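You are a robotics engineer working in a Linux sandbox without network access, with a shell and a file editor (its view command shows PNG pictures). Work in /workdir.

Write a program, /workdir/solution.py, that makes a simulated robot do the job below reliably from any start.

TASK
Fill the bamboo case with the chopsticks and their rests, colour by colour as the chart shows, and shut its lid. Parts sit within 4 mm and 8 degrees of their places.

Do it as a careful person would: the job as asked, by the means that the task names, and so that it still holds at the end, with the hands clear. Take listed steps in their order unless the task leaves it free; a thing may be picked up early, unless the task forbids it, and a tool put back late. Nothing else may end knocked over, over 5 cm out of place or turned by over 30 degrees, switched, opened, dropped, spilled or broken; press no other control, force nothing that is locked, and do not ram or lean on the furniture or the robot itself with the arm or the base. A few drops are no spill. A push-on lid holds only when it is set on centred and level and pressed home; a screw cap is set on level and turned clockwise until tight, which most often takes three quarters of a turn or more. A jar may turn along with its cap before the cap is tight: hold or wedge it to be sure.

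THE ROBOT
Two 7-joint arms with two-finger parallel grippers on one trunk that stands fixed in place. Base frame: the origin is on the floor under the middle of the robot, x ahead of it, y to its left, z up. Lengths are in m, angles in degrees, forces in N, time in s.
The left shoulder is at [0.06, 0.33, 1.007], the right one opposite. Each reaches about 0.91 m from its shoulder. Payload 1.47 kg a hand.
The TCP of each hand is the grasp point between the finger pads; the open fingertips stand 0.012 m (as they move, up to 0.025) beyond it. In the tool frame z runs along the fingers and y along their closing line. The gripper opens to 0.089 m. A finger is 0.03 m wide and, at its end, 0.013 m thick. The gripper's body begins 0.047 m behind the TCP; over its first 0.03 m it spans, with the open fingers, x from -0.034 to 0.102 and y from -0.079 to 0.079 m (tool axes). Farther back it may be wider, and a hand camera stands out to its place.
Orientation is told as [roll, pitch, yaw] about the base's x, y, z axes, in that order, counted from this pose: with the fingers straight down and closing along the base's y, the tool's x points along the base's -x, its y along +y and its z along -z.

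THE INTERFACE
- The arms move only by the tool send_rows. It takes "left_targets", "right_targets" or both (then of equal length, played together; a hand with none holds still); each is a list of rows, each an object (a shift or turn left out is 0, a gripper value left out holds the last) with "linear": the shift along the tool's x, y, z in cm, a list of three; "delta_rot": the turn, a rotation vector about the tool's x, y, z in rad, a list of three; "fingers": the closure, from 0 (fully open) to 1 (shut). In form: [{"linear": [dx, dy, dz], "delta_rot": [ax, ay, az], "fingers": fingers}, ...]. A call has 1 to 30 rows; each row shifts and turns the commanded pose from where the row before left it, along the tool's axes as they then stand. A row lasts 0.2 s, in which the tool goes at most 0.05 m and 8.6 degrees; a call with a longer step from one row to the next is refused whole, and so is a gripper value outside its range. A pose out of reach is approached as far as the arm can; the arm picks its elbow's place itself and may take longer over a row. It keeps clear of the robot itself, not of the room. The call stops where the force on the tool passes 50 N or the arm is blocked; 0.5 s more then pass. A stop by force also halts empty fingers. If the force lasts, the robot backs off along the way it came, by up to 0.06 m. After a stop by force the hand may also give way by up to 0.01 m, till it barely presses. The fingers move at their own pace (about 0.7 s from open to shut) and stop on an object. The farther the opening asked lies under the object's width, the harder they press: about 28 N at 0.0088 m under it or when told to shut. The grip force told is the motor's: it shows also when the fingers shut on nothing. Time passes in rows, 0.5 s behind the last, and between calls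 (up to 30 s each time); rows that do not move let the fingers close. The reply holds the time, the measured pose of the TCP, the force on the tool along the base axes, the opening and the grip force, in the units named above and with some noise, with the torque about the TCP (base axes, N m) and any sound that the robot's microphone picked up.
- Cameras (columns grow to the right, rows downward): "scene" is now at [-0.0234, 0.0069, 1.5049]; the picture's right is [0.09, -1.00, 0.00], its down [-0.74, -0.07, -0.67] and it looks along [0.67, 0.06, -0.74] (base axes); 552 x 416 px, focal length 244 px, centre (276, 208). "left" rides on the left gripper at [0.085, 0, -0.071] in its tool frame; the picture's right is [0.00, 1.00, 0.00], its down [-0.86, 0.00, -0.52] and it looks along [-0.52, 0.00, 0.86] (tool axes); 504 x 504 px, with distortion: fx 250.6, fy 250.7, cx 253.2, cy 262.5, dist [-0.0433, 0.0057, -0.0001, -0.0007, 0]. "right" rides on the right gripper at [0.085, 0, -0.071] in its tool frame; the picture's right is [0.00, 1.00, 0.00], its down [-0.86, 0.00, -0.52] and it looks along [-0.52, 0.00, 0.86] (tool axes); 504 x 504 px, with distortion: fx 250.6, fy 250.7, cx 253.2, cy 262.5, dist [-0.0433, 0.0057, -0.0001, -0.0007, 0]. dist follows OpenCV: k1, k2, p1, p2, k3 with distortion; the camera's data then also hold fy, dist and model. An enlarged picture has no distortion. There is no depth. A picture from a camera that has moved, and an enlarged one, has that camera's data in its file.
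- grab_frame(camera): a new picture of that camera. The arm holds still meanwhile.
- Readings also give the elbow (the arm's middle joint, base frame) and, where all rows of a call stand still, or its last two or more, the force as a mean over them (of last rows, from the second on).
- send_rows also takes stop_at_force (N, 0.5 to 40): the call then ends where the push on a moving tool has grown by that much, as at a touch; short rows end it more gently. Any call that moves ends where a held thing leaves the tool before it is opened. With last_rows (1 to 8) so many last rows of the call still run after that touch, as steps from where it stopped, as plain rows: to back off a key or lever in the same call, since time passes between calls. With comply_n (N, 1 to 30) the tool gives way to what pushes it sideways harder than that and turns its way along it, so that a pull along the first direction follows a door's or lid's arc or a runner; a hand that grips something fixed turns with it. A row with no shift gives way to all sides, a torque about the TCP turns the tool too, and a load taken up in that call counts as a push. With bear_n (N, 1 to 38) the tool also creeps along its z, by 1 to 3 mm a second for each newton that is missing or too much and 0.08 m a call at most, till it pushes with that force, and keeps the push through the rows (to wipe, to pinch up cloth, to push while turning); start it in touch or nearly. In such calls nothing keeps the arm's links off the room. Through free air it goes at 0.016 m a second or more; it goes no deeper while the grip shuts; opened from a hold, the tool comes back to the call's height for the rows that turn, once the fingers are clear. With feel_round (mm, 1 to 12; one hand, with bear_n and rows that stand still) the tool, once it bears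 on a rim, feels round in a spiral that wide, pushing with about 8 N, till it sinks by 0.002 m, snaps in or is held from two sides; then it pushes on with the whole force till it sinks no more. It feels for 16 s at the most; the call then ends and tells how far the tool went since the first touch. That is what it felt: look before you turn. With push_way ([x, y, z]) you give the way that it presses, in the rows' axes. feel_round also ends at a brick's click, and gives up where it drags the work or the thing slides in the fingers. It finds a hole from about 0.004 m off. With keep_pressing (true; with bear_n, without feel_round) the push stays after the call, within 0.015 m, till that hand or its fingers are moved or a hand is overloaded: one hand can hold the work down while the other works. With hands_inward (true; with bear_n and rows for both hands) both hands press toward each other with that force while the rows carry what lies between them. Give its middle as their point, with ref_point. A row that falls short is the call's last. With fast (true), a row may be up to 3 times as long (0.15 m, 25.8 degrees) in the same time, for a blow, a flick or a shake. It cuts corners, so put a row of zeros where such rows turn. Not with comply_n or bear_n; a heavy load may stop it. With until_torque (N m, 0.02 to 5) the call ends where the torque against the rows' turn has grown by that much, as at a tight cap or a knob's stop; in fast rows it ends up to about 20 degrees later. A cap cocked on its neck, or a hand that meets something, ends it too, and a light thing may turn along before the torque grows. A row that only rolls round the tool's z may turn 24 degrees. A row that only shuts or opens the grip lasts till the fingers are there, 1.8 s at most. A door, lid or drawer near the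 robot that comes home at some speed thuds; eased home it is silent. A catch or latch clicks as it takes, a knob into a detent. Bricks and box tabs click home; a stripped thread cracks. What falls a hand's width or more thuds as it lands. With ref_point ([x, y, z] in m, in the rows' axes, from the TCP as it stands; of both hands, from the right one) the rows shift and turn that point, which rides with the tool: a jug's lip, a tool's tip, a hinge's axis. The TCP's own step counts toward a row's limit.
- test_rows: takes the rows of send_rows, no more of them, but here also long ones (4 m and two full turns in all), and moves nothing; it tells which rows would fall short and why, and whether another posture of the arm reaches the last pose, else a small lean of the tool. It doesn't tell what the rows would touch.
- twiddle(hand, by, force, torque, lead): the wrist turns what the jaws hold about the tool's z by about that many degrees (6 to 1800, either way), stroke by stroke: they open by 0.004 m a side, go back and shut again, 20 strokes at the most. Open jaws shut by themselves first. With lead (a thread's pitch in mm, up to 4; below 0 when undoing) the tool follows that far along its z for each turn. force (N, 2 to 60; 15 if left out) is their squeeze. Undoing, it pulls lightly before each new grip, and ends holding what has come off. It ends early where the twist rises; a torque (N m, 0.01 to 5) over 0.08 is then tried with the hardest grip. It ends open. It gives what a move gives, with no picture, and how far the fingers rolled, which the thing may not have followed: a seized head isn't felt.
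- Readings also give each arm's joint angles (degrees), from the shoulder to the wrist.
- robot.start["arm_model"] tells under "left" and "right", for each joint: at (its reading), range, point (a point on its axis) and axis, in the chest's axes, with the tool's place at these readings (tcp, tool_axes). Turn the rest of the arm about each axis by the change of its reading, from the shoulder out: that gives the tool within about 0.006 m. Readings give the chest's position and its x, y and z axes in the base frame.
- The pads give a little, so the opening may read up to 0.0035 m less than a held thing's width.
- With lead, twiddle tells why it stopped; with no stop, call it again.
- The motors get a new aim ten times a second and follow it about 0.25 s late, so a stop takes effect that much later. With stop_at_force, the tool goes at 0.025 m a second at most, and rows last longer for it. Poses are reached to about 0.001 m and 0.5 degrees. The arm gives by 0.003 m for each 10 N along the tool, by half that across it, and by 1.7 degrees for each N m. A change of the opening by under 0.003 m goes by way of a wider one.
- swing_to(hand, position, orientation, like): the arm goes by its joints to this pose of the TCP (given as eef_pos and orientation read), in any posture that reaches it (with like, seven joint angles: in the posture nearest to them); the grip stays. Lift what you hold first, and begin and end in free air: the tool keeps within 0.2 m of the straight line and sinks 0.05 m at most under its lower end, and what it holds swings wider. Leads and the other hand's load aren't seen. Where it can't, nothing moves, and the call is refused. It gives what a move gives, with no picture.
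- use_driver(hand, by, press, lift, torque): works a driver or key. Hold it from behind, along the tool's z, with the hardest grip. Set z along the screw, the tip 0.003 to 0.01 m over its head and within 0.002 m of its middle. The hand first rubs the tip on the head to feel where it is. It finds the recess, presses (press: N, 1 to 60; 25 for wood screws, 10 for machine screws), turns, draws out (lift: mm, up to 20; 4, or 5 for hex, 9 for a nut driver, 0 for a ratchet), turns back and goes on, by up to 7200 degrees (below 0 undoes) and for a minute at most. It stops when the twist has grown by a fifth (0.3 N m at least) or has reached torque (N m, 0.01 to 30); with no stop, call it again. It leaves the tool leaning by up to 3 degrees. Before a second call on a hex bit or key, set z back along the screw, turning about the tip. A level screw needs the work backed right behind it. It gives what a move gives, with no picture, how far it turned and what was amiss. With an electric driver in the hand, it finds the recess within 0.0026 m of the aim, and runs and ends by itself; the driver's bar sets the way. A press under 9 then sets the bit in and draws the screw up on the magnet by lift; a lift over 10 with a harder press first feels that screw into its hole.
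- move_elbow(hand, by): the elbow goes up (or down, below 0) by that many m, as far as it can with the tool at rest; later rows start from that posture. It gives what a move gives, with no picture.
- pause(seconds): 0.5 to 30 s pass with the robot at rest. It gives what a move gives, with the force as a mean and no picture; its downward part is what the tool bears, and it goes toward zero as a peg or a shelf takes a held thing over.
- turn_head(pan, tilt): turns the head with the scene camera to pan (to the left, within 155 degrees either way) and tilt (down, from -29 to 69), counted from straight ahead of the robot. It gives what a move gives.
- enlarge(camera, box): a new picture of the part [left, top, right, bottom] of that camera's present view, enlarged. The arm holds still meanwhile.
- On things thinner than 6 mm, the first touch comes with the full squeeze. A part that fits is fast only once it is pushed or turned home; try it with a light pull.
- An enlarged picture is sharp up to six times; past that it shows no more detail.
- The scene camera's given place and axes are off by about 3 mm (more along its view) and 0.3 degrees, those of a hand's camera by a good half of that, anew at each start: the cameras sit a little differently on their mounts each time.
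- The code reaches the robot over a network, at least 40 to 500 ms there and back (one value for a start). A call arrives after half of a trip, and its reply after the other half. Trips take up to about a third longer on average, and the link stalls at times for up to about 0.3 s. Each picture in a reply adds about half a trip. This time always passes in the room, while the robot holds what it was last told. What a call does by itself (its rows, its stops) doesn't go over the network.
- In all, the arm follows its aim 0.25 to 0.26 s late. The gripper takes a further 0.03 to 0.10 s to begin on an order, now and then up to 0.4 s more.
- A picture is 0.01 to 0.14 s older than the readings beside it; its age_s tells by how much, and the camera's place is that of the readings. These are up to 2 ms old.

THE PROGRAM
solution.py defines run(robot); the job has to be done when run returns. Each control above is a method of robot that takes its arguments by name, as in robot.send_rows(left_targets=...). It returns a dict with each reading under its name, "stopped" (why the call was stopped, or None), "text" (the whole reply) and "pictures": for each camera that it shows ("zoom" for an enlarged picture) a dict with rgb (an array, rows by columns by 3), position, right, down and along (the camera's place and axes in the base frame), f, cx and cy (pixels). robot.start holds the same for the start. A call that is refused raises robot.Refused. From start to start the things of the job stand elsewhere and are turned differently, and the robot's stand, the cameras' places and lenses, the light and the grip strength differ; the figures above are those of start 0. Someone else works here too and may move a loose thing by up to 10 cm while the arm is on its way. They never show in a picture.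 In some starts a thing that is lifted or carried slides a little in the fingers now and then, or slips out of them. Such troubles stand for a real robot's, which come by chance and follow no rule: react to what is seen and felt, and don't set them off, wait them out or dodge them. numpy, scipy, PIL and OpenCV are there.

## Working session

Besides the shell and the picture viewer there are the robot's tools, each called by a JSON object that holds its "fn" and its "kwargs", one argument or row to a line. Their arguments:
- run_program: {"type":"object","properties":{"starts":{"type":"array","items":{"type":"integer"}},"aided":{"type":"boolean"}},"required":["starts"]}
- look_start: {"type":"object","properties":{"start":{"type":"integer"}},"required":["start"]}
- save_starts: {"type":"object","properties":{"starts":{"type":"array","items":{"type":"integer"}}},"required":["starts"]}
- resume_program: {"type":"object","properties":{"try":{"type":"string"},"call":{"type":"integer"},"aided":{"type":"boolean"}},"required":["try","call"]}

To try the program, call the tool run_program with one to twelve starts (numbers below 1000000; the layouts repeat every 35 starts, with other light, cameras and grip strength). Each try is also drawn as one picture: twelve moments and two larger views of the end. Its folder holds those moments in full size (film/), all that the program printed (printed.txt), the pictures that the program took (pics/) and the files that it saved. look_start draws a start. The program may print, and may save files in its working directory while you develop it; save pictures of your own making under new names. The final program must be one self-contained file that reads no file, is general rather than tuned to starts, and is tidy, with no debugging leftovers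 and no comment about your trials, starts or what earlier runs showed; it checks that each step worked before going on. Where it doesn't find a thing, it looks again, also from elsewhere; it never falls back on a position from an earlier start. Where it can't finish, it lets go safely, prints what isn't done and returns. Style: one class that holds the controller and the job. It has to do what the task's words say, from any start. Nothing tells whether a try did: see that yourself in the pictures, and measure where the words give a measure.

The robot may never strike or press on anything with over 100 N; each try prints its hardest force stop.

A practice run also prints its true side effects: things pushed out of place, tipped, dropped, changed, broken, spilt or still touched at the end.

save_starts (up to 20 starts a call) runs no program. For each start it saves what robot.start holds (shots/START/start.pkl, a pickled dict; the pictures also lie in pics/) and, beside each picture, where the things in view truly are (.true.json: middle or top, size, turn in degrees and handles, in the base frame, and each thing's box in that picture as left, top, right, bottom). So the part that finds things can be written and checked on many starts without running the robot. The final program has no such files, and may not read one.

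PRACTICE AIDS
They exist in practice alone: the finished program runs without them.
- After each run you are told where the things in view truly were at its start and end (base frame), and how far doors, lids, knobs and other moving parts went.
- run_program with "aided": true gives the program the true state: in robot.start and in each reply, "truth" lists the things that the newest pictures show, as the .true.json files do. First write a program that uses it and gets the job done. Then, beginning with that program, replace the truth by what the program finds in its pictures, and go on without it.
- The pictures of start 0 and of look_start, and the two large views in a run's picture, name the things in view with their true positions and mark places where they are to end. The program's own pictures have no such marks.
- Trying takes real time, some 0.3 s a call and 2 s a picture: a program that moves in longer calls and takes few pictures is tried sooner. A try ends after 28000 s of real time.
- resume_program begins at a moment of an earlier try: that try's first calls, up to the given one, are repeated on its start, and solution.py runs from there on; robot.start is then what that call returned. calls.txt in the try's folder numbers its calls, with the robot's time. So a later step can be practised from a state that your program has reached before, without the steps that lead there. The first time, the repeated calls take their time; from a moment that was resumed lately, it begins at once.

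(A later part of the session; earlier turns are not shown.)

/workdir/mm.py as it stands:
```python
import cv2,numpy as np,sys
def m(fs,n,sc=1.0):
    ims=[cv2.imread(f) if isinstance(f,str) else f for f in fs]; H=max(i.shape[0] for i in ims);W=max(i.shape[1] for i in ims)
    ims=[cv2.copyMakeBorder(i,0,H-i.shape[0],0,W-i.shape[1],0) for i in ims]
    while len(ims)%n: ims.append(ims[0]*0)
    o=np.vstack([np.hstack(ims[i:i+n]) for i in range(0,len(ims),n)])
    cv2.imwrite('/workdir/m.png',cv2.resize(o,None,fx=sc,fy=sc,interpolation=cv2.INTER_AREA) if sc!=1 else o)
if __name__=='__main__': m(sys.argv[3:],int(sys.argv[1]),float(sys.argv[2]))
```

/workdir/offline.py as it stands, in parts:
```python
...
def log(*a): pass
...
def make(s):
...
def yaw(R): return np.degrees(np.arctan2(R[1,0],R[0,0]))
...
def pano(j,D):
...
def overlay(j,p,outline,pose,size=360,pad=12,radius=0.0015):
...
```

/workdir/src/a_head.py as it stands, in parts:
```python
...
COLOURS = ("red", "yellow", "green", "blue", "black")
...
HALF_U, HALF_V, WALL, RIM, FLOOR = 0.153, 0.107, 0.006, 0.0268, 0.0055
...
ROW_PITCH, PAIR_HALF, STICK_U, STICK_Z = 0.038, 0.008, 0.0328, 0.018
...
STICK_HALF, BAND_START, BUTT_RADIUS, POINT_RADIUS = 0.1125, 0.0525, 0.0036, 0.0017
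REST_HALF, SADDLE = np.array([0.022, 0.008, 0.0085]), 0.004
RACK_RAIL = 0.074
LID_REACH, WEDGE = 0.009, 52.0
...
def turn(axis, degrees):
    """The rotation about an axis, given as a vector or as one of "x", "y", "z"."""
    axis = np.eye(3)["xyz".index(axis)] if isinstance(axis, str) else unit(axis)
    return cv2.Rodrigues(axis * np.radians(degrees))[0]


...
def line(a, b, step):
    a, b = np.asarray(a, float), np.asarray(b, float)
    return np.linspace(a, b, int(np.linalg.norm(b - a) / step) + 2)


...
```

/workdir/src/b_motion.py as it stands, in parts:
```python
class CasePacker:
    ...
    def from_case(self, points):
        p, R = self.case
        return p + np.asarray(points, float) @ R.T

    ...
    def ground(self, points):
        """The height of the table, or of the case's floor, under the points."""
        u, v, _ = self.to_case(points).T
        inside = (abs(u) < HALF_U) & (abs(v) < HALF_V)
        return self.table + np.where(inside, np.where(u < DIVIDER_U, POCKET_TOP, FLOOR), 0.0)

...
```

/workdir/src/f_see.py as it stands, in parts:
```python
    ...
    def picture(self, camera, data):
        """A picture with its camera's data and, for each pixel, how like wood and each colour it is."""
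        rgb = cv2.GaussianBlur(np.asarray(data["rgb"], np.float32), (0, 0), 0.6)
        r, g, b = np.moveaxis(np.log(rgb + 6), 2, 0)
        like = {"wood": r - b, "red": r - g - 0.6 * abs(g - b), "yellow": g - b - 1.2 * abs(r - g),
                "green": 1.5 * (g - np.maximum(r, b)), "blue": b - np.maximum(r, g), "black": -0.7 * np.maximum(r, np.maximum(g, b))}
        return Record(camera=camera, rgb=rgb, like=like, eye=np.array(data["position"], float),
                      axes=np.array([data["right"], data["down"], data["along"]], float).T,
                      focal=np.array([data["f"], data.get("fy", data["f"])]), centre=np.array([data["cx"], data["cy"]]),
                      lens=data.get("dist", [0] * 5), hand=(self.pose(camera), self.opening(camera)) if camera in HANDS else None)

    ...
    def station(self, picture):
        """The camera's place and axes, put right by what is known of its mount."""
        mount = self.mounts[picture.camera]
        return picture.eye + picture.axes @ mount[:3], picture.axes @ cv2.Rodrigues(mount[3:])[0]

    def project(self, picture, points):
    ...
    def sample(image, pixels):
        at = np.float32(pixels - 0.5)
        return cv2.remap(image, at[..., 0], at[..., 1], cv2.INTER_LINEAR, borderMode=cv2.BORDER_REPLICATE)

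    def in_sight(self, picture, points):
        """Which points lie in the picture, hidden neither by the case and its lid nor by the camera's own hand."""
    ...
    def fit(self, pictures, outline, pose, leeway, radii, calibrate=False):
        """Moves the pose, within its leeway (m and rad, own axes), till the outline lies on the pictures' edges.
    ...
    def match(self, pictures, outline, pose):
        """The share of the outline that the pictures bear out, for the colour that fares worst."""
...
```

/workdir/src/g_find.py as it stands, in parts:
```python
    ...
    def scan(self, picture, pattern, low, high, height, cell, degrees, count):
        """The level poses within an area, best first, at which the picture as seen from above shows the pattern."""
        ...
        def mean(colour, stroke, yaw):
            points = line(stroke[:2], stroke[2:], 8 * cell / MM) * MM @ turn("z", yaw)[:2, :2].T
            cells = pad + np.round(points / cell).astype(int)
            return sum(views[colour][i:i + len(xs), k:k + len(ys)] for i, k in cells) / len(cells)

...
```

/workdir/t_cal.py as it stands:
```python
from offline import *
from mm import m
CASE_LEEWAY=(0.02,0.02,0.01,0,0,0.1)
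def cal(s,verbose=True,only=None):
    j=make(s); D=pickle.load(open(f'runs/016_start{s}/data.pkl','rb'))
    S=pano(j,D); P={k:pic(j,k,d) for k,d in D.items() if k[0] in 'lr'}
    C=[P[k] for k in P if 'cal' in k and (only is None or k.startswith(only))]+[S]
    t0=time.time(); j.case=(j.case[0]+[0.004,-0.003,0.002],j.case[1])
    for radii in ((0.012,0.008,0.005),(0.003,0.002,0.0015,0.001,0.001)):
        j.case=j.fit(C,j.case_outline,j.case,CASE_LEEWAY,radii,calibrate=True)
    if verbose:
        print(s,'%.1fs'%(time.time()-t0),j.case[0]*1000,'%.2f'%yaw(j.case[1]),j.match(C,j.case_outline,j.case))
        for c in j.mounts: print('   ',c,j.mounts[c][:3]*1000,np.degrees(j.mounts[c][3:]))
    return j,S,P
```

```bash
cd /workdir; cat >> src/g_find.py <<'E'

    def fit_part(self, part, pictures, pose, radii=FINE):
        """The part's pose near the given one, and how well the pictures bear it out."""
        outline = partial(self.part_outline, part)
        solid = len(pictures) > 1
        leeway = (0.01, 0.01, 0.005 * solid, 0, 0.05 * solid, 0.1) if part.kind == "chopstick" else (0.01, 0.01, 0.0004, 0, 0, 0.3)
        pose = self.fit(pictures, outline, pose, leeway, radii)
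        return self.match(pictures, outline, pose), pose

    def stances(self, part, picture, pose):
        """The ways in which a part that the picture shows at this pose may really lie, each with a handicap."""
        eye, (p, R) = self.station(picture)[0], pose
        if part.kind == "chopstick":
            ways = [(STICK_Z, R, 0.0), (BUTT_RADIUS, R, 0.03), (RIM + 0.002, R, 0.03)]
        else:
            floors = {self.table, *self.ground([p])}
            ways = [(floor - self.table + REST_HALF[1 if roll % 180 else 2], R @ turn("x", roll), 0.12 * (roll != 0))
                    for floor, roll in product(floors, (0, 90, 180, 270))]
        return [(handicap, (eye + (p - eye) * (self.table + height - eye[2]) / (p[2] - eye[2]), S)) for height, S, handicap in ways]

    def spot_part(self, part, pictures, low, high):
        """Seeks a part within an area, wherever no other part is known to lie. Tells whether it was found."""
        stick = part.kind == "chopstick"
        pattern = [(colour or part.colour, *strokes) for colour, *strokes in (STICK_PATTERN if stick else REST_PATTERN)]
        height = self.table + (STICK_Z if stick else REST_HALF[2])
        others = [other for other in self.parts if other is not part and other.pose]
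        results = []
        for score, guess in self.scan(pictures[0], pattern, low, high, height, 0.002, 2 if stick else 10, 8):
            for handicap, pose in self.stances(part, pictures[0], guess)[:None if len(pictures) > 1 else 1]:
                share, pose = self.fit_part(part, pictures, pose, (0.006,) + FINE)
                if not any(self.coincide(part, pose, other) for other in others):
                    results.append((share - handicap, score, pose))
        return results

    @staticmethod
    def coincide(part, pose, other):
        """Whether the coloured piece of a part at this pose is that of the other part."""
        a, b = (p + (kind == "chopstick") * (BAND_START + STICK_HALF) / 2 * R[:, 0] for kind, (p, R) in ((part.kind, pose), (other.kind, other.pose)))
        along, across = abs((a - b) @ other.pose[1][:, 0]), np.linalg.norm(np.cross(a - b, other.pose[1][:, 0]))
        return along < 0.03 and across < (0.008 if part.kind == other.kind == "chopstick" else 0.012)
E
python - <<'E'
s=open('/workdir/src/a_head.py').read()
s=s.replace("FINE = ",'''STICK_PATTERN = [(None, (58, 0, 106, 0), (58, 8, 106, 8), (58, -8, 106, -8)), (None, (96, 0, 108, 0), (120, 0, 130, 0)),
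                 (None, (56, 0, 68, 0), (32, 0, 44, 0)), ("wood", (-100, 0, 45, 0), (-100, 8, 45, 8), (-100, -8, 45, -8))]
REST_PATTERN = [(None, (-17, side * 4, 17, side * 4), (-17, side * 18, 17, side * 18)) for side in (-1, 1)]
REST_PATTERN += [(None, (end * 15, -4, end * 15, 4), (end * 33, -4, end * 33, 4)) for end in (-1, 1)]
FINE = ''')
open('/workdir/src/a_head.py','w').write(s)
E
cat > t_spot.py <<'E'
from t_cal import *
for s in [int(a) for a in sys.argv[1:]]:
    j,S,P=cal(s,verbose=False,only='left' if s==43 else None); T=j.parts; j.parts=[]
    c=j.case[0]
    for kind in ('chopstick','rest'):
      for col in COLOURS:
        t0=time.time(); part=Record(kind=kind,colour=col,pose=None)
        R=j.spot_part(part,[S],(0.25,c[1]-0.52),(0.9,c[1]+0.52)); o=[]
        for sh,sc,q in R:
            t=min(T,key=lambda t:np.linalg.norm(t.pose[0]-q[0])); d=np.linalg.norm(t.pose[0]-q[0]); dy=abs((yaw(q[1])-yaw(t.pose[1])+90)%180-90)
            o.append('%s%.2f/%.2f'%('*' if d<0.005 and dy<6 and t.kind==kind and t.colour==col else t.colour[:3] if d<0.005 and t.kind==kind else '',sh,sc))
        print(s,kind[:4],col.ljust(6),'%.1fs'%(time.time()-t0),' '.join(o))
E
python t_spot.py 54 76 119 43
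```

```text
54 chop red    2.9s *1.00/0.57 *0.44/0.51 0.22/0.33 0.20/0.31 0.17/0.31 0.12/0.30 0.17/0.29 0.15/0.26
54 chop yellow 3.2s *0.63/0.45 *1.00/0.44 0.05/0.33 0.24/0.33 0.05/0.28 0.07/0.27 0.07/0.27 0.20/0.27
54 chop green  2.2s *0.93/0.49 *0.44/0.38 0.33/0.28 0.00/0.27 0.00/0.27 0.15/0.27 0.08/0.26 0.08/0.26
54 chop blue   2.5s 0.50/0.56 0.00/0.45 0.00/0.44 0.00/0.43 *1.00/0.41 0.08/0.41 0.08/0.40 0.00/0.39
54 chop black  2.6s 0.50/0.65 0.90/0.62 *0.87/0.43 *0.25/0.43 0.50/0.34 0.10/0.33 0.53/0.33 0.15/0.32
54 rest red    0.6s *0.90/0.79 0.46/0.55 0.17/0.36 0.35/0.25 0.29/0.22 0.40/0.21 0.33/0.21 0.48/0.21
54 rest yellow 0.6s *0.96/0.80 0.56/0.44 0.56/0.41 0.42/0.30 0.40/0.29 0.50/0.28 0.46/0.24 0.33/0.24
54 rest green  0.7s *0.69/0.50 0.56/0.41 0.91/0.37 0.69/0.36 0.62/0.36 0.89/0.36 0.89/0.36 0.89/0.36
54 rest blue   0.6s 0.67/0.71 0.52/0.66 0.85/0.64 0.91/0.63 0.91/0.63 0.94/0.63 0.85/0.62 0.81/0.54
54 rest black  0.7s 0.67/0.80 0.67/0.80 0.69/0.80 0.69/0.80 0.67/0.80 0.38/0.68 0.29/0.66 0.48/0.66
76 chop red    2.5s *0.98/0.56 *0.60/0.39 0.22/0.25 0.22/0.24 0.00/0.24 0.10/0.24 0.02/0.22 0.15/0.22
76 chop yellow 2.5s *0.97/0.45 *0.66/0.28 0.05/0.21 0.02/0.20 0.10/0.20 0.15/0.20 0.03/0.20 0.05/0.20
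76 chop green  2.0s *0.93/0.47 *0.67/0.34 0.10/0.20 0.12/0.18 0.02/0.18 0.12/0.17 0.17/0.17 0.10/0.17
76 chop blue   2.2s *0.97/0.40 *0.71/0.31 0.24/0.26 0.22/0.24 0.24/0.24 0.27/0.24 0.07/0.23 0.10/0.23
76 chop black  2.3s *0.87/0.41 *0.53/0.32 0.15/0.22 0.22/0.22 0.15/0.22 0.20/0.22 0.74/0.21 0.40/0.21
76 rest red    0.6s *0.83/0.73 0.44/0.52 0.27/0.30 0.48/0.24 0.33/0.23 0.25/0.19 0.38/0.18 0.29/0.18
76 rest yellow 0.6s *1.00/0.77 0.52/0.41 0.48/0.33 0.42/0.23 0.33/0.23 0.58/0.22 0.77/0.20 0.54/0.19
76 rest green  0.7s *0.62/0.39 0.58/0.37 0.60/0.34 0.93/0.33 0.93/0.33 0.83/0.31 0.86/0.31 0.90/0.31
76 rest blue   0.7s 0.93/0.57 0.89/0.57 0.83/0.55 0.90/0.55 0.93/0.54 *0.94/0.38 0.27/0.36 0.31/0.35
76 rest black  0.8s 0.75/0.56 0.52/0.55 0.69/0.49 0.85/0.49 0.73/0.47 0.69/0.47 0.79/0.47 0.69/0.46
119 chop red    2.7s *0.87/0.62 *0.51/0.50 0.17/0.34 0.17/0.32 0.15/0.32 0.17/0.32 0.05/0.29 0.17/0.27
119 chop yellow 2.5s *1.00/0.49 *0.44/0.43 0.10/0.30 0.10/0.27 0.19/0.27 0.05/0.26 0.00/0.26 0.07/0.26
119 chop green  2.3s *0.71/0.53 *0.39/0.40 0.10/0.30 0.05/0.23 0.05/0.23 0.37/0.21 0.13/0.20 0.15/0.19
119 chop blue   2.5s *0.80/0.46 *0.51/0.39 0.10/0.29 0.23/0.28 0.30/0.28 0.17/0.28 0.17/0.28 0.10/0.28
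119 chop black  2.8s 0.77/0.56 *0.68/0.46 *0.54/0.39 0.50/0.34 0.53/0.33 0.02/0.30 gre0.70/0.30 0.15/0.29
119 rest red    0.7s *0.90/0.76 0.40/0.54 0.25/0.37 0.21/0.34 0.44/0.31 0.50/0.24 0.27/0.22 0.23/0.22
119 rest yellow 0.8s *0.85/0.80 *0.85/0.80 0.48/0.38 0.52/0.28 0.46/0.25 0.36/0.25 0.42/0.23 0.29/0.23
119 rest green  0.7s *0.71/0.45 0.85/0.38 0.85/0.38 0.88/0.37 0.92/0.37 0.58/0.36 0.92/0.36 0.56/0.35
119 rest blue   0.8s 0.88/0.67 0.88/0.66 0.85/0.65 0.88/0.65 0.96/0.63 0.52/0.51 0.47/0.48 0.53/0.46
119 rest black  0.9s 0.46/0.69 bla0.38/0.66 0.38/0.66 0.46/0.64 0.44/0.63 0.48/0.63 0.65/0.53 0.65/0.48
43 chop red    2.5s *0.63/0.50 0.77/0.45 0.07/0.30 0.29/0.26 0.15/0.26 0.15/0.25 0.15/0.24 0.15/0.24
43 chop yellow 2.9s *0.97/0.48 *0.93/0.39 0.07/0.28 0.12/0.26 0.12/0.22 0.02/0.22 0.05/0.19 0.20/0.19
43 chop green  2.4s *0.78/0.48 0.12/0.28 0.05/0.27 0.40/0.27 0.71/0.26 0.10/0.26 *0.78/0.25 0.22/0.23
43 chop blue   2.0s *0.54/0.38 *0.97/0.36 0.34/0.28 0.07/0.28 0.24/0.27 0.24/0.25 0.16/0.25 0.09/0.25
43 chop black  2.2s *0.83/0.39 *0.46/0.35 0.27/0.31 0.12/0.27 0.25/0.27 0.15/0.26 0.22/0.25 0.13/0.25
43 rest red    0.6s *0.88/0.79 0.19/0.54 0.29/0.44 0.38/0.42 0.60/0.31 0.23/0.23 0.23/0.23 0.29/0.22
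43 rest yellow 0.5s *0.98/0.76 0.31/0.39 0.17/0.33 0.58/0.31 0.35/0.31 0.33/0.30 0.33/0.24 0.45/0.22
43 rest green  0.5s *0.98/0.60 0.29/0.47 0.19/0.41 0.27/0.33 0.31/0.33 0.31/0.33 0.85/0.33 0.79/0.32
43 rest blue   0.5s 0.89/0.60 0.81/0.59 0.85/0.59 0.86/0.57 0.86/0.56 0.74/0.49 0.71/0.48 0.60/0.47
43 rest black  0.7s 0.75/0.70 0.46/0.65 0.62/0.53 0.71/0.52 0.25/0.49 0.65/0.46 0.67/0.46 0.60/0.46
```

```bash
cd /workdir; cat > t_col.py <<'E'
from offline import *
import matplotlib; matplotlib.use('Agg')
E
python t_col.py 2>&1 | tail -1; cat > t_col.py <<'E'
from offline import *
from collections import defaultdict
A=defaultdict(list)
def lc(j,p,P):
    ok=j.in_sight(p,P)
    if ok.mean()<0.9: return None
    v=np.log(j.sample(p.rgb,j.project(p,P[None]))[0]+6); return np.median(np.c_[v[:,0]-v[:,1],v[:,1]-v[:,2],v.max(1)],0)
from t_cal import cal
for s in (54,76,119,133,43):
    j,S,P=cal(s,verbose=False,only='left' if s==43 else None)
    for k,p in list(P.items())+[('scene',S)]:
        for t in j.parts:
            if np.linalg.norm(t.pose[0]-p.eye)>0.4 and k!='scene': continue
            x=np.linspace(-0.017,0.017,8) if t.kind=='rest' else np.linspace(0.06,0.105,8)
            pts=t.pose[0]+x[:,None]*t.pose[1][:,0]
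            sh,q=j.fit_part(t,[p],t.pose,(0.003,0.002,0.001))
            if sh<0.45: continue
            pts=q[0]+x[:,None]*q[1][:,0]
            v=lc(j,p,pts)
            if v is not None: A[t.colour,t.kind,k=='scene'].append(v)
            if t.kind=='rest':
                v=lc(j,p,pts+0.03*q[1][:,1])
                if v is not None: A['table','',k=='scene'].append(v)
        v=lc(j,p,j.from_case(line((-0.14,-0.104,RIM),(0.14,-0.104,RIM),0.01)))
        if v is not None: A['wood',str(s),k=='scene'].append(v)
for k in sorted(A):
    a=np.array(A[k]); print(str(k).ljust(32),len(a),'a',np.percentile(a[:,0],(3,50,97)),'b',np.percentile(a[:,1],(3,50,97)),'L',np.exp(np.percentile(a[:,2],(3,50,97))).round())
E
python t_col.py
```

```text
ModuleNotFoundError: No module named 'matplotlib'
('black', 'chopstick', False)    22 a [0.03 0.06 0.14] b [0.   0.05 0.13] L [ 31.  65. 104.]
('black', 'chopstick', True)     8 a [0.03 0.07 0.14] b [0.01 0.08 0.14] L [50. 56. 83.]
('black', 'rest', False)         25 a [-0.    0.05  0.13] b [0.   0.03 0.08] L [ 38.  74. 164.]
('black', 'rest', True)          5 a [0.03 0.05 0.1 ] b [0.01 0.04 0.08] L [ 71. 120. 190.]
('blue', 'chopstick', False)     19 a [-0.33 -0.17 -0.04] b [-0.52 -0.38 -0.25] L [ 75. 130. 169.]
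('blue', 'chopstick', True)      10 a [-0.36 -0.2  -0.12] b [-0.55 -0.41 -0.27] L [102. 134. 159.]
('blue', 'rest', False)          21 a [-0.35 -0.24 -0.07] b [-0.52 -0.44 -0.22] L [125. 150. 188.]
('blue', 'rest', True)           5 a [-0.33 -0.29 -0.26] b [-0.53 -0.47 -0.45] L [137. 155. 165.]
('green', 'chopstick', False)    10 a [-0.54 -0.45 -0.15] b [0.21 0.48 0.58] L [ 99. 130. 153.]
('green', 'chopstick', True)     9 a [-0.54 -0.4  -0.22] b [0.27 0.47 0.54] L [ 96. 106. 158.]
('green', 'rest', False)         31 a [-0.63 -0.48 -0.01] b [0.12 0.53 0.68] L [ 83. 155. 209.]
('green', 'rest', True)          5 a [-0.48 -0.23 -0.05] b [0.16 0.27 0.48] L [137. 197. 241.]
('red', 'chopstick', False)      18 a [0.77 1.01 1.3 ] b [0.04 0.11 0.17] L [129. 164. 202.]
('red', 'chopstick', True)       10 a [0.53 0.83 1.1 ] b [0.05 0.08 0.14] L [119. 153. 217.]
('red', 'rest', False)           25 a [0.39 0.99 1.18] b [0.04 0.07 0.14] L [123. 203. 242.]
('red', 'rest', True)            5 a [0.71 0.86 0.96] b [0.05 0.07 0.13] L [173. 187. 251.]
('table', '', False)             107 a [-0.09 -0.06  0.06] b [-0.08 -0.04  0.02] L [ 94. 146. 212.]
('table', '', True)              25 a [-0.1  -0.06  0.03] b [-0.1  -0.05  0.02] L [115. 148. 237.]
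('wood', '119', False)           7 a [0.28 0.29 0.3 ] b [0.4  0.43 0.45] L [185. 203. 215.]
('wood', '119', True)            1 a [0.33 0.33 0.33] b [0.49 0.49 0.49] L [231. 231. 231.]
('wood', '133', False)           7 a [0.25 0.27 0.29] b [0.34 0.36 0.43] L [156. 185. 213.]
('wood', '133', True)            1 a [0.27 0.27 0.27] b [0.39 0.39 0.39] L [173. 173. 173.]
('wood', '43', False)            8 a [-0.03  0.28  0.32] b [-0.02  0.46  0.49] L [160. 201. 256.]
('wood', '43', True)             1 a [0.27 0.27 0.27] b [0.45 0.45 0.45] L [202. 202. 202.]
('wood', '54', False)            8 a [0.26 0.3  0.35] b [0.39 0.44 0.49] L [179. 189. 200.]
('wood', '54', True)             1 a [0.29 0.29 0.29] b [0.43 0.43 0.43] L [200. 200. 200.]
('wood', '76', False)            7 a [0.26 0.28 0.3 ] b [0.39 0.42 0.47] L [125. 190. 210.]
('wood', '76', True)             1 a [0.24 0.24 0.24] b [0.37 0.37 0.37] L [172. 172. 172.]
('yellow', 'chopstick', False)   33 a [0.03 0.25 0.3 ] b [0.47 1.07 1.53] L [152. 202. 261.]
('yellow', 'chopstick', True)    10 a [0.02 0.22 0.29] b [0.3  0.88 1.26] L [153. 205. 260.]
('yellow', 'rest', False)        15 a [0.14 0.25 0.29] b [0.39 0.99 1.28] L [161. 205. 243.]
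('yellow', 'rest', True)         5 a [0.2  0.23 0.29] b [0.86 1.01 1.28] L [201. 225. 250.]
```

```bash
cd /workdir; python - <<'E'
s=open('src/f_see.py').read()
old=s[s.index('        like = {"wood"'):s.index("        return Record(camera=camera")]
new='''        like = {"wood": r - b,
                "red": (r - g - 0.6 * abs(g - b)).clip(0.15), "yellow": (g - b - 1.2 * abs(r - g)).clip(0.17),
                "green": 1.5 * (g - np.maximum(r, b)).clip(0.02), "blue": 1.5 * (b - np.maximum(r, g)).clip(0.13),
                "black": -0.6 * g - (abs(r - g - 0.05) + abs(g - b - 0.05))}
'''
open('src/f_see.py','w').write(s.replace(old,new))
E
sed -i 's/(0.9,c\[1\]+0.52))/(T[1].pose[0][0]+0.15 if T[1].kind!="rest" else T[2].pose[0][0]+0.15,c[1]+0.52))/' t_spot.py; python t_spot.py 54 76 119 43 133
```

```text
54 chop red    2.3s *1.00/0.47 *0.46/0.43 0.10/0.25 0.17/0.23 0.12/0.23 0.07/0.20 0.07/0.18 0.02/0.18
54 chop yellow 2.4s *0.50/0.37 *1.00/0.33 0.02/0.25 0.22/0.23 0.05/0.22 0.07/0.22 0.02/0.21 0.12/0.21
54 chop green  2.8s *0.88/0.39 *0.41/0.31 0.20/0.21 0.07/0.18 0.05/0.14 0.05/0.12 0.12/0.12 0.15/0.12
54 chop blue   2.3s *1.00/0.37 *0.53/0.27 0.10/0.21 0.02/0.20 0.15/0.20 0.05/0.20 0.02/0.20 0.05/0.18
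54 chop black  2.2s *0.83/0.47 *0.25/0.44 0.17/0.34 0.22/0.33 0.17/0.33 0.20/0.33 0.12/0.31 0.24/0.31
54 rest red    0.8s *0.88/0.61 0.46/0.36 0.27/0.25 0.48/0.24 0.42/0.21 0.23/0.14 0.21/0.11 0.40/0.10
54 rest yellow 0.8s *0.94/0.61 0.44/0.23 0.46/0.16 0.15/0.16 0.23/0.15 0.21/0.09 0.21/0.09 0.25/0.08
54 rest green  0.7s *0.69/0.41 0.44/0.29 0.27/0.21 0.48/0.16 0.44/0.16 0.27/0.14 0.27/0.14 0.35/0.14
54 rest blue   0.8s *0.92/0.53 0.44/0.23 0.27/0.14 0.48/0.12 0.19/0.09 0.25/0.08 0.10/0.08 0.12/0.07
54 rest black  0.9s *0.90/0.56 0.33/0.56 0.58/0.52 0.67/0.49 0.54/0.47 0.46/0.46 0.50/0.44 0.44/0.43
76 chop red    2.7s *0.98/0.43 *0.57/0.31 0.22/0.20 0.24/0.20 0.00/0.19 0.10/0.19 0.17/0.18 0.02/0.18
76 chop yellow 2.4s *1.00/0.33 *0.68/0.21 0.02/0.16 0.02/0.16 0.00/0.16 0.17/0.16 0.03/0.16 0.02/0.15
76 chop green  2.3s *0.97/0.38 *0.73/0.26 0.10/0.16 0.02/0.15 0.10/0.15 0.15/0.15 0.24/0.14 0.13/0.12
76 chop blue   2.2s *0.97/0.32 *0.53/0.21 0.67/0.16 0.05/0.14 0.00/0.13 0.15/0.13 0.05/0.13 0.07/0.13
76 chop black  2.2s *0.87/0.44 0.24/0.33 0.17/0.31 *0.57/0.31 0.29/0.30 0.37/0.29 0.29/0.27 0.20/0.25
76 rest red    0.6s *0.83/0.54 0.52/0.34 0.23/0.18 0.25/0.15 0.48/0.15 0.19/0.10 0.19/0.09 0.12/0.08
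76 rest yellow 0.6s *0.90/0.56 0.27/0.27 0.27/0.16 0.25/0.11 0.21/0.11 0.19/0.10 0.23/0.10 0.17/0.10
76 rest green  0.6s *0.58/0.35 0.50/0.27 0.21/0.15 0.15/0.14 0.17/0.13 0.42/0.13 0.27/0.10 0.17/0.09
76 rest blue   0.6s *0.94/0.47 0.40/0.20 0.14/0.11 0.44/0.08 0.21/0.08 0.21/0.08 0.19/0.08 0.27/0.08
76 rest black  0.6s 0.52/0.53 0.87/0.49 0.76/0.48 0.79/0.47 0.77/0.47 0.93/0.45 0.86/0.45 0.79/0.45
119 chop red    1.9s *0.87/0.56 *0.51/0.44 0.05/0.25 0.17/0.25 0.17/0.22 0.15/0.22 0.12/0.21 0.17/0.21
119 chop yellow 1.9s *1.00/0.39 *0.49/0.38 0.10/0.22 0.12/0.21 0.15/0.20 0.21/0.20 0.05/0.20 0.10/0.20
119 chop green  2.0s *0.78/0.42 *0.37/0.30 0.05/0.17 0.07/0.11 0.02/0.11 0.02/0.10 0.00/0.10 0.07/0.10
119 chop blue   2.2s *0.80/0.35 *0.46/0.25 0.00/0.17 0.02/0.17 0.07/0.17 0.07/0.17 0.05/0.17 0.00/0.15
119 chop black  2.4s *0.68/0.47 0.22/0.36 *0.54/0.33 0.17/0.32 0.29/0.29 0.23/0.28 0.12/0.27 0.06/0.27
119 rest red    0.8s *0.90/0.66 0.46/0.41 0.21/0.30 0.48/0.24 0.40/0.13 0.19/0.12 0.21/0.11 0.31/0.10
119 rest yellow 0.8s *0.65/0.67 0.21/0.24 0.44/0.16 0.23/0.16 0.14/0.15 0.19/0.12 0.25/0.10 0.23/0.10
119 rest green  0.8s *0.58/0.26 0.21/0.26 0.19/0.17 0.31/0.16 0.38/0.16 0.12/0.09 0.17/0.08 0.12/0.08
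119 rest blue   0.8s *0.96/0.48 0.42/0.19 0.25/0.14 0.50/0.09 0.17/0.08 0.33/0.08 0.12/0.08 0.19/0.08
119 rest black  0.6s bla0.44/0.59 0.29/0.52 0.81/0.50 0.74/0.50 0.52/0.50 0.78/0.49 0.79/0.49 0.77/0.49
43 chop red    1.9s *0.63/0.43 0.80/0.31 0.10/0.26 0.15/0.23 0.17/0.22 0.43/0.21 0.15/0.19 0.07/0.19
43 chop yellow 2.0s *0.97/0.41 *0.90/0.25 0.07/0.24 0.10/0.22 0.12/0.15 0.02/0.15 0.22/0.15 0.17/0.14
43 chop green  2.1s *0.78/0.39 0.12/0.23 0.07/0.18 0.20/0.18 0.07/0.17 0.30/0.16 0.23/0.16 0.62/0.16
43 chop blue   2.3s *0.54/0.30 *0.93/0.30 0.17/0.18 0.00/0.15 0.02/0.15 0.15/0.15 0.12/0.13 0.17/0.13
43 chop black  2.1s *0.83/0.42 *0.46/0.35 0.20/0.33 0.27/0.31 0.17/0.29 0.19/0.28 0.15/0.28 0.33/0.27
43 rest red    0.5s *0.83/0.59 0.10/0.30 0.46/0.27 0.44/0.24 0.12/0.12 0.29/0.11 0.19/0.11 0.33/0.10
43 rest yellow 0.6s *0.92/0.52 0.38/0.23 0.27/0.23 0.35/0.20 0.19/0.13 0.23/0.10 0.25/0.09 0.21/0.09
43 rest green  0.5s *0.94/0.53 0.23/0.24 0.21/0.22 0.23/0.13 0.17/0.11 0.31/0.10 0.41/0.10 0.19/0.10
43 rest blue   0.5s *0.90/0.47 0.27/0.17 0.35/0.15 0.06/0.08 0.21/0.08 0.25/0.08 0.25/0.08 0.23/0.07
43 rest black  0.5s 0.62/0.59 0.65/0.54 0.62/0.54 0.74/0.51 0.46/0.50 0.40/0.48 *0.69/0.47 0.31/0.47
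133 chop red    1.9s *0.83/0.59 *0.90/0.57 0.07/0.35 0.10/0.32 0.13/0.22 0.02/0.21 0.02/0.21 0.02/0.21
133 chop yellow 1.9s *0.93/0.58 *0.90/0.44 0.12/0.34 0.05/0.15 0.07/0.15 0.02/0.15 0.02/0.15 0.20/0.14
133 chop green  2.2s *0.76/0.54 *0.83/0.51 0.02/0.29 0.10/0.22 0.05/0.21 0.08/0.21 0.00/0.18 0.00/0.18
133 chop blue   2.2s *0.95/0.49 *0.90/0.46 0.02/0.26 0.21/0.20 0.10/0.19 0.07/0.17 0.12/0.17 0.20/0.17
133 chop black  2.0s *0.83/0.57 *0.98/0.51 0.33/0.37 0.23/0.33 0.15/0.32 0.22/0.32 0.17/0.29 0.12/0.29
133 rest red    0.5s *0.98/0.70 0.15/0.45 0.46/0.40 0.19/0.39 0.12/0.13 0.17/0.12 0.23/0.11
133 rest yellow 0.5s *0.77/0.51 0.52/0.35 0.52/0.27 0.25/0.14 0.21/0.12 0.21/0.12 0.23/0.12 0.21/0.11
133 rest green  0.5s *0.77/0.70 0.17/0.36 0.44/0.35 0.19/0.11 0.12/0.11 0.21/0.11
133 rest blue   0.4s *0.96/0.55 0.19/0.30 0.44/0.28 0.27/0.11 0.23/0.10 0.21/0.09
133 rest black  0.6s *0.81/0.65 0.62/0.61 0.38/0.56 0.82/0.50 0.79/0.49 0.89/0.49 0.58/0.49 0.68/0.48
```

```bash
cd /workdir; cat > t_blk.py <<'E'
from t_cal import *
ims=[]
for s in (76,119,43,133):
    j,S,P=cal(s,verbose=False,only='left' if s==43 else None); T=j.parts; j.parts=[]
    c=j.case[0]; part=Record(kind='rest',colour='black',pose=None)
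    R=j.spot_part(part,[S],(0.25,c[1]-0.52),(T[2].pose[0][0]+0.15,c[1]+0.52))
    t=[t for t in T if t.kind=='rest' and t.colour=='black'][0]
    for sh,sc,q in R+[(0,0,t.pose)]:
        ims.append(overlay(j,S,partial(j.part_outline,part),q,180,pad=25))
m(ims,9)
E
python t_blk.py
```

```text
(no output)
```

View /workdir/m.png

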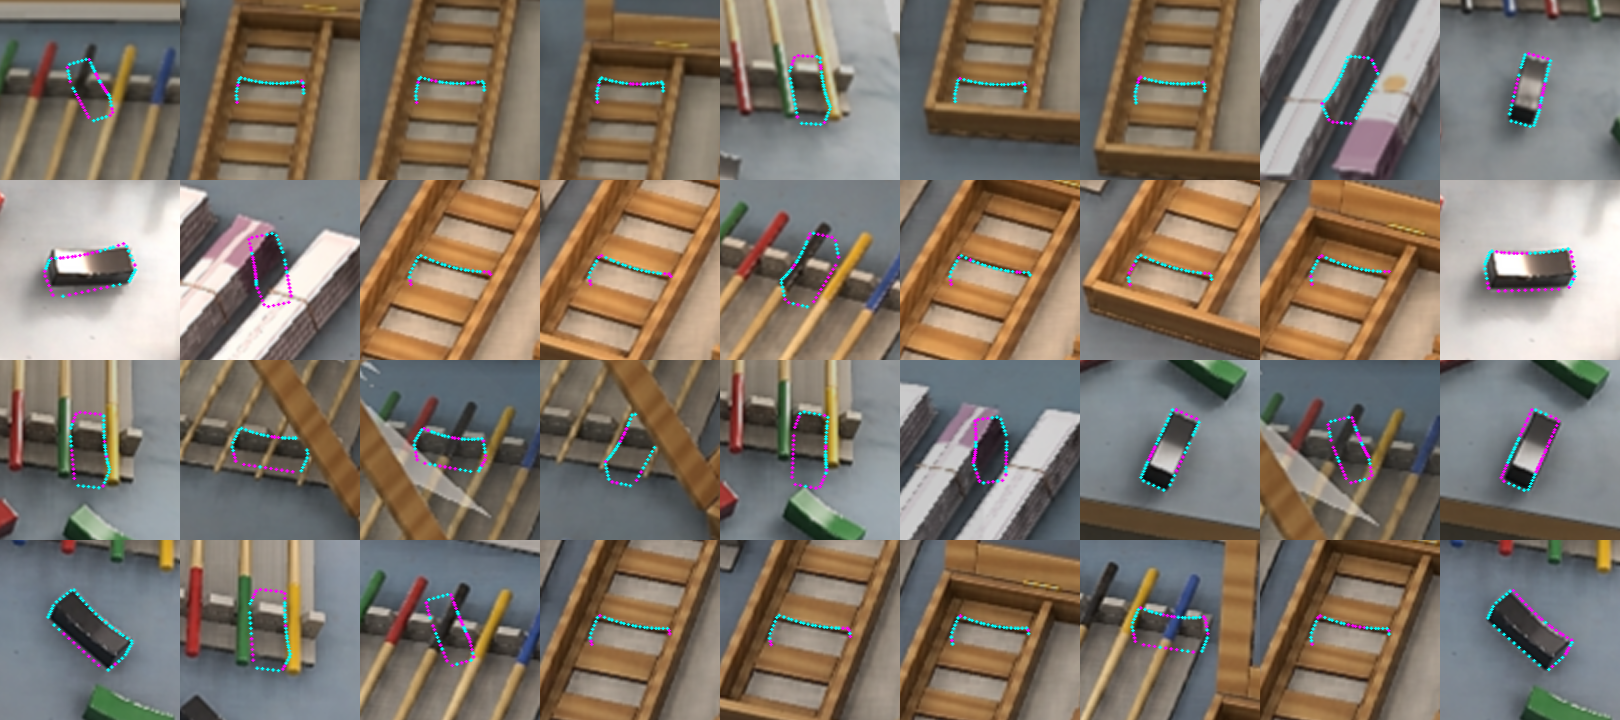

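```bash
cd /workdir; python - <<'E'
s=open('src/f_see.py').read()
old=s[s.index('        like = {"wood"'):s.index("        return Record(camera=camera")]
new='''        grey = (2 - (abs(r - g - 0.03) + abs(g - b - 0.03)) / 0.22).clip(0, 1)
        like = {"wood": r - b, "black": 0.6 * grey * ((np.median(g[::4, ::4]) - g).clip(0) + (r - b + 0.1).clip(0, 0.2)),
                "red": (r - g - 0.6 * abs(g - b)).clip(0.15), "yellow": (g - b - 1.2 * abs(r - g)).clip(0.17),
                "green": 1.5 * (g - np.maximum(r, b)).clip(0.02), "blue": 1.5 * (b - np.maximum(r, g)).clip(0.13)}
'''
open('src/f_see.py','w').write(s.replace(old,new))
E
cat >> src/g_find.py <<'E'

    def spot_chart(self, picture):
        """Seeks the chart's column of five swatches. Gives their colours from the hinge on, and the column's place."""
        cell, (x, y, _) = 0.002, self.case[0]
        ys, zs = np.arange(y - 0.6, y + 0.6, cell), self.table + np.arange(0.45, -0.15, -cell)
        wall = np.stack(np.broadcast_arrays(x + 0.35, ys, zs[:, None]), -1)
        pixels = self.project(picture, wall)
        views = {colour: cv2.blur(self.sample(like, pixels), (7, 3)) for colour, like in picture.like.items()}
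        best = 0.06, None
        for pitch, slant in product(np.arange(0.024, 0.052, 0.0015) / cell, np.linspace(-0.3, 0.3, 7)):
            def at(view, rows):
                return np.roll(view, (-round(rows * pitch), -round(rows * pitch * slant)), (0, 1))

            contrasts = np.array([views[c] - np.maximum(at(views[c], -0.5), at(views[c], 0.5)) for c in COLOURS])
            swatches = contrasts.max(0).clip(0, 0.3) * (np.minimum(at(views["wood"], -0.5), at(views["wood"], 0.5)) > 0.35)
            score = np.prod([at(swatches, row) for row in range(-2, 3)], 0) ** 0.2
            spot = np.unravel_index(score.argmax(), score.shape)
            order = [COLOURS[at(contrasts.argmax(0), row)[spot]] for row in range(-2, 3)] if score[spot] > best[0] else []
            if len(set(order)) == len(COLOURS):
                eye = self.station(picture)[0]
                best = score[spot], (order, eye + (wall[spot] - eye) * (self.table + CHART_MIDDLE - eye[2]) / (wall[spot][2] - eye[2]))
        return best
E
sed -i 's/^RACK_RAIL = 0.074/RACK_RAIL, CHART_MIDDLE = 0.074, 0.115/' src/a_head.py
cat > t_chart.py <<'E'
from t_cal import *
for s in (54,76,119,133,43):
    j,S,P=cal(s,verbose=False,only='left' if s==43 else None); rx=[p for p in j.parts if p.kind!='rest'][0].pose[0][0]
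    for k,p in [('scene',S)]+[(k,p) for k,p in P.items() if 'cal' in k]:
        t0=time.time(); sc,r=j.spot_chart(p)
        if r: print(s,k,'%.1fs %.2f'%(time.time()-t0,sc),r[0],r[1]-[rx,0,0])
for s in range(35):
    j=make(s); S=pano(j,{'scene':j.robot.start['pictures']['scene']}); rx=[p for p in j.parts if p.kind!='rest'][0].pose[0][0]
    sc,r=j.spot_chart(S); print(s,'%.2f'%sc,r and (''.join(c[:3] for c in r[0]),round(r[1][0]-rx,3)),end='; ')
E
python t_chart.py; python t_spot.py 54 76 119 43 133 | grep black
```

```text
54 scene 3.1s 0.27 ['red', 'yellow', 'green', 'blue', 'black'] [0.22 0.6  0.85]
76 scene 2.3s 0.30 ['red', 'yellow', 'green', 'blue', 'black'] [0.22 0.4  0.85]
76 left_cal0 2.4s 0.17 ['red', 'yellow', 'green', 'blue', 'black'] [0.2  0.4  0.85]
119 scene 1.9s 0.30 ['red', 'yellow', 'green', 'blue', 'black'] [0.29 0.65 0.85]
133 scene 1.9s 0.30 ['red', 'yellow', 'green', 'blue', 'black'] [0.24 0.46 0.85]
43 scene 1.9s 0.30 ['red', 'yellow', 'green', 'blue', 'black'] [0.24 0.54 0.85]
0 0.06 None; 1 0.06 None; 2 0.06 None; 3 0.06 None; 4 0.06 None; 5 0.06 None; 6 0.06 None; 7 0.06 None; 8 0.30 ('redyelgreblubla', np.float64(0.242)); 9 0.06 None; 10 0.06 None; 11 0.30 ('redyelgreblubla', np.float64(0.217)); 12 0.06 None; 13 0.06 None; 14 0.06 None; 15 0.06 None; 16 0.06 None; 17 0.06 None; 18 0.06 None; 19 0.06 None; 20 0.06 None; 21 0.06 None; 22 0.06 None; 23 0.06 None; 24 0.06 None; 25 0.06 None; 26 0.06 None; 27 0.06 None; 28 0.11 ('redyelgreblubla', np.float64(0.241)); 29 0.06 None; 30 0.30 ('redyelgreblubla', np.float64(0.252)); 31 0.06 None; 32 0.06 None; 33 0.06 None; 34 0.06 None; 54 chop black  1.9s *0.25/0.41 *0.83/0.40 0.10/0.24 0.22/0.23 0.20/0.22 0.15/0.21 0.17/0.21 0.20/0.21
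54 rest black  1.0s 0.52/0.45 *0.90/0.43 0.33/0.42 0.50/0.41 0.54/0.39 0.63/0.36 0.31/0.34 0.50/0.34
76 chop black  1.9s *0.83/0.39 *0.53/0.28 0.29/0.22 0.33/0.22 0.12/0.21 0.32/0.21 0.22/0.20 0.15/0.20
76 rest black  0.5s 0.75/0.46 0.77/0.42 0.56/0.41 0.67/0.39 0.81/0.38 0.69/0.38 0.69/0.38 *0.69/0.37
119 chop black  1.7s *0.71/0.46 0.10/0.21 0.00/0.19 0.10/0.19 0.10/0.19 0.00/0.19 0.20/0.19 0.02/0.18
119 rest black  0.5s *0.60/0.43 0.33/0.35 0.56/0.34 0.54/0.32 0.29/0.32 0.54/0.30 0.33/0.29 0.48/0.29
43 chop black  1.7s *0.83/0.33 *0.49/0.30 0.17/0.27 0.31/0.21 0.10/0.20 0.10/0.20 0.10/0.19 0.29/0.19
43 rest black  0.5s *0.69/0.41 0.65/0.39 0.48/0.39 0.65/0.39 0.76/0.38 0.56/0.37 0.60/0.36 0.35/0.34
133 chop black  2.5s *0.83/0.52 *0.98/0.47 0.02/0.25 0.20/0.24 0.07/0.22 0.27/0.21 0.14/0.21 0.17/0.21
133 rest black  0.6s *0.81/0.57 0.38/0.40 0.58/0.40 0.33/0.40 0.62/0.38 0.44/0.37 0.56/0.36 0.29/0.34
```

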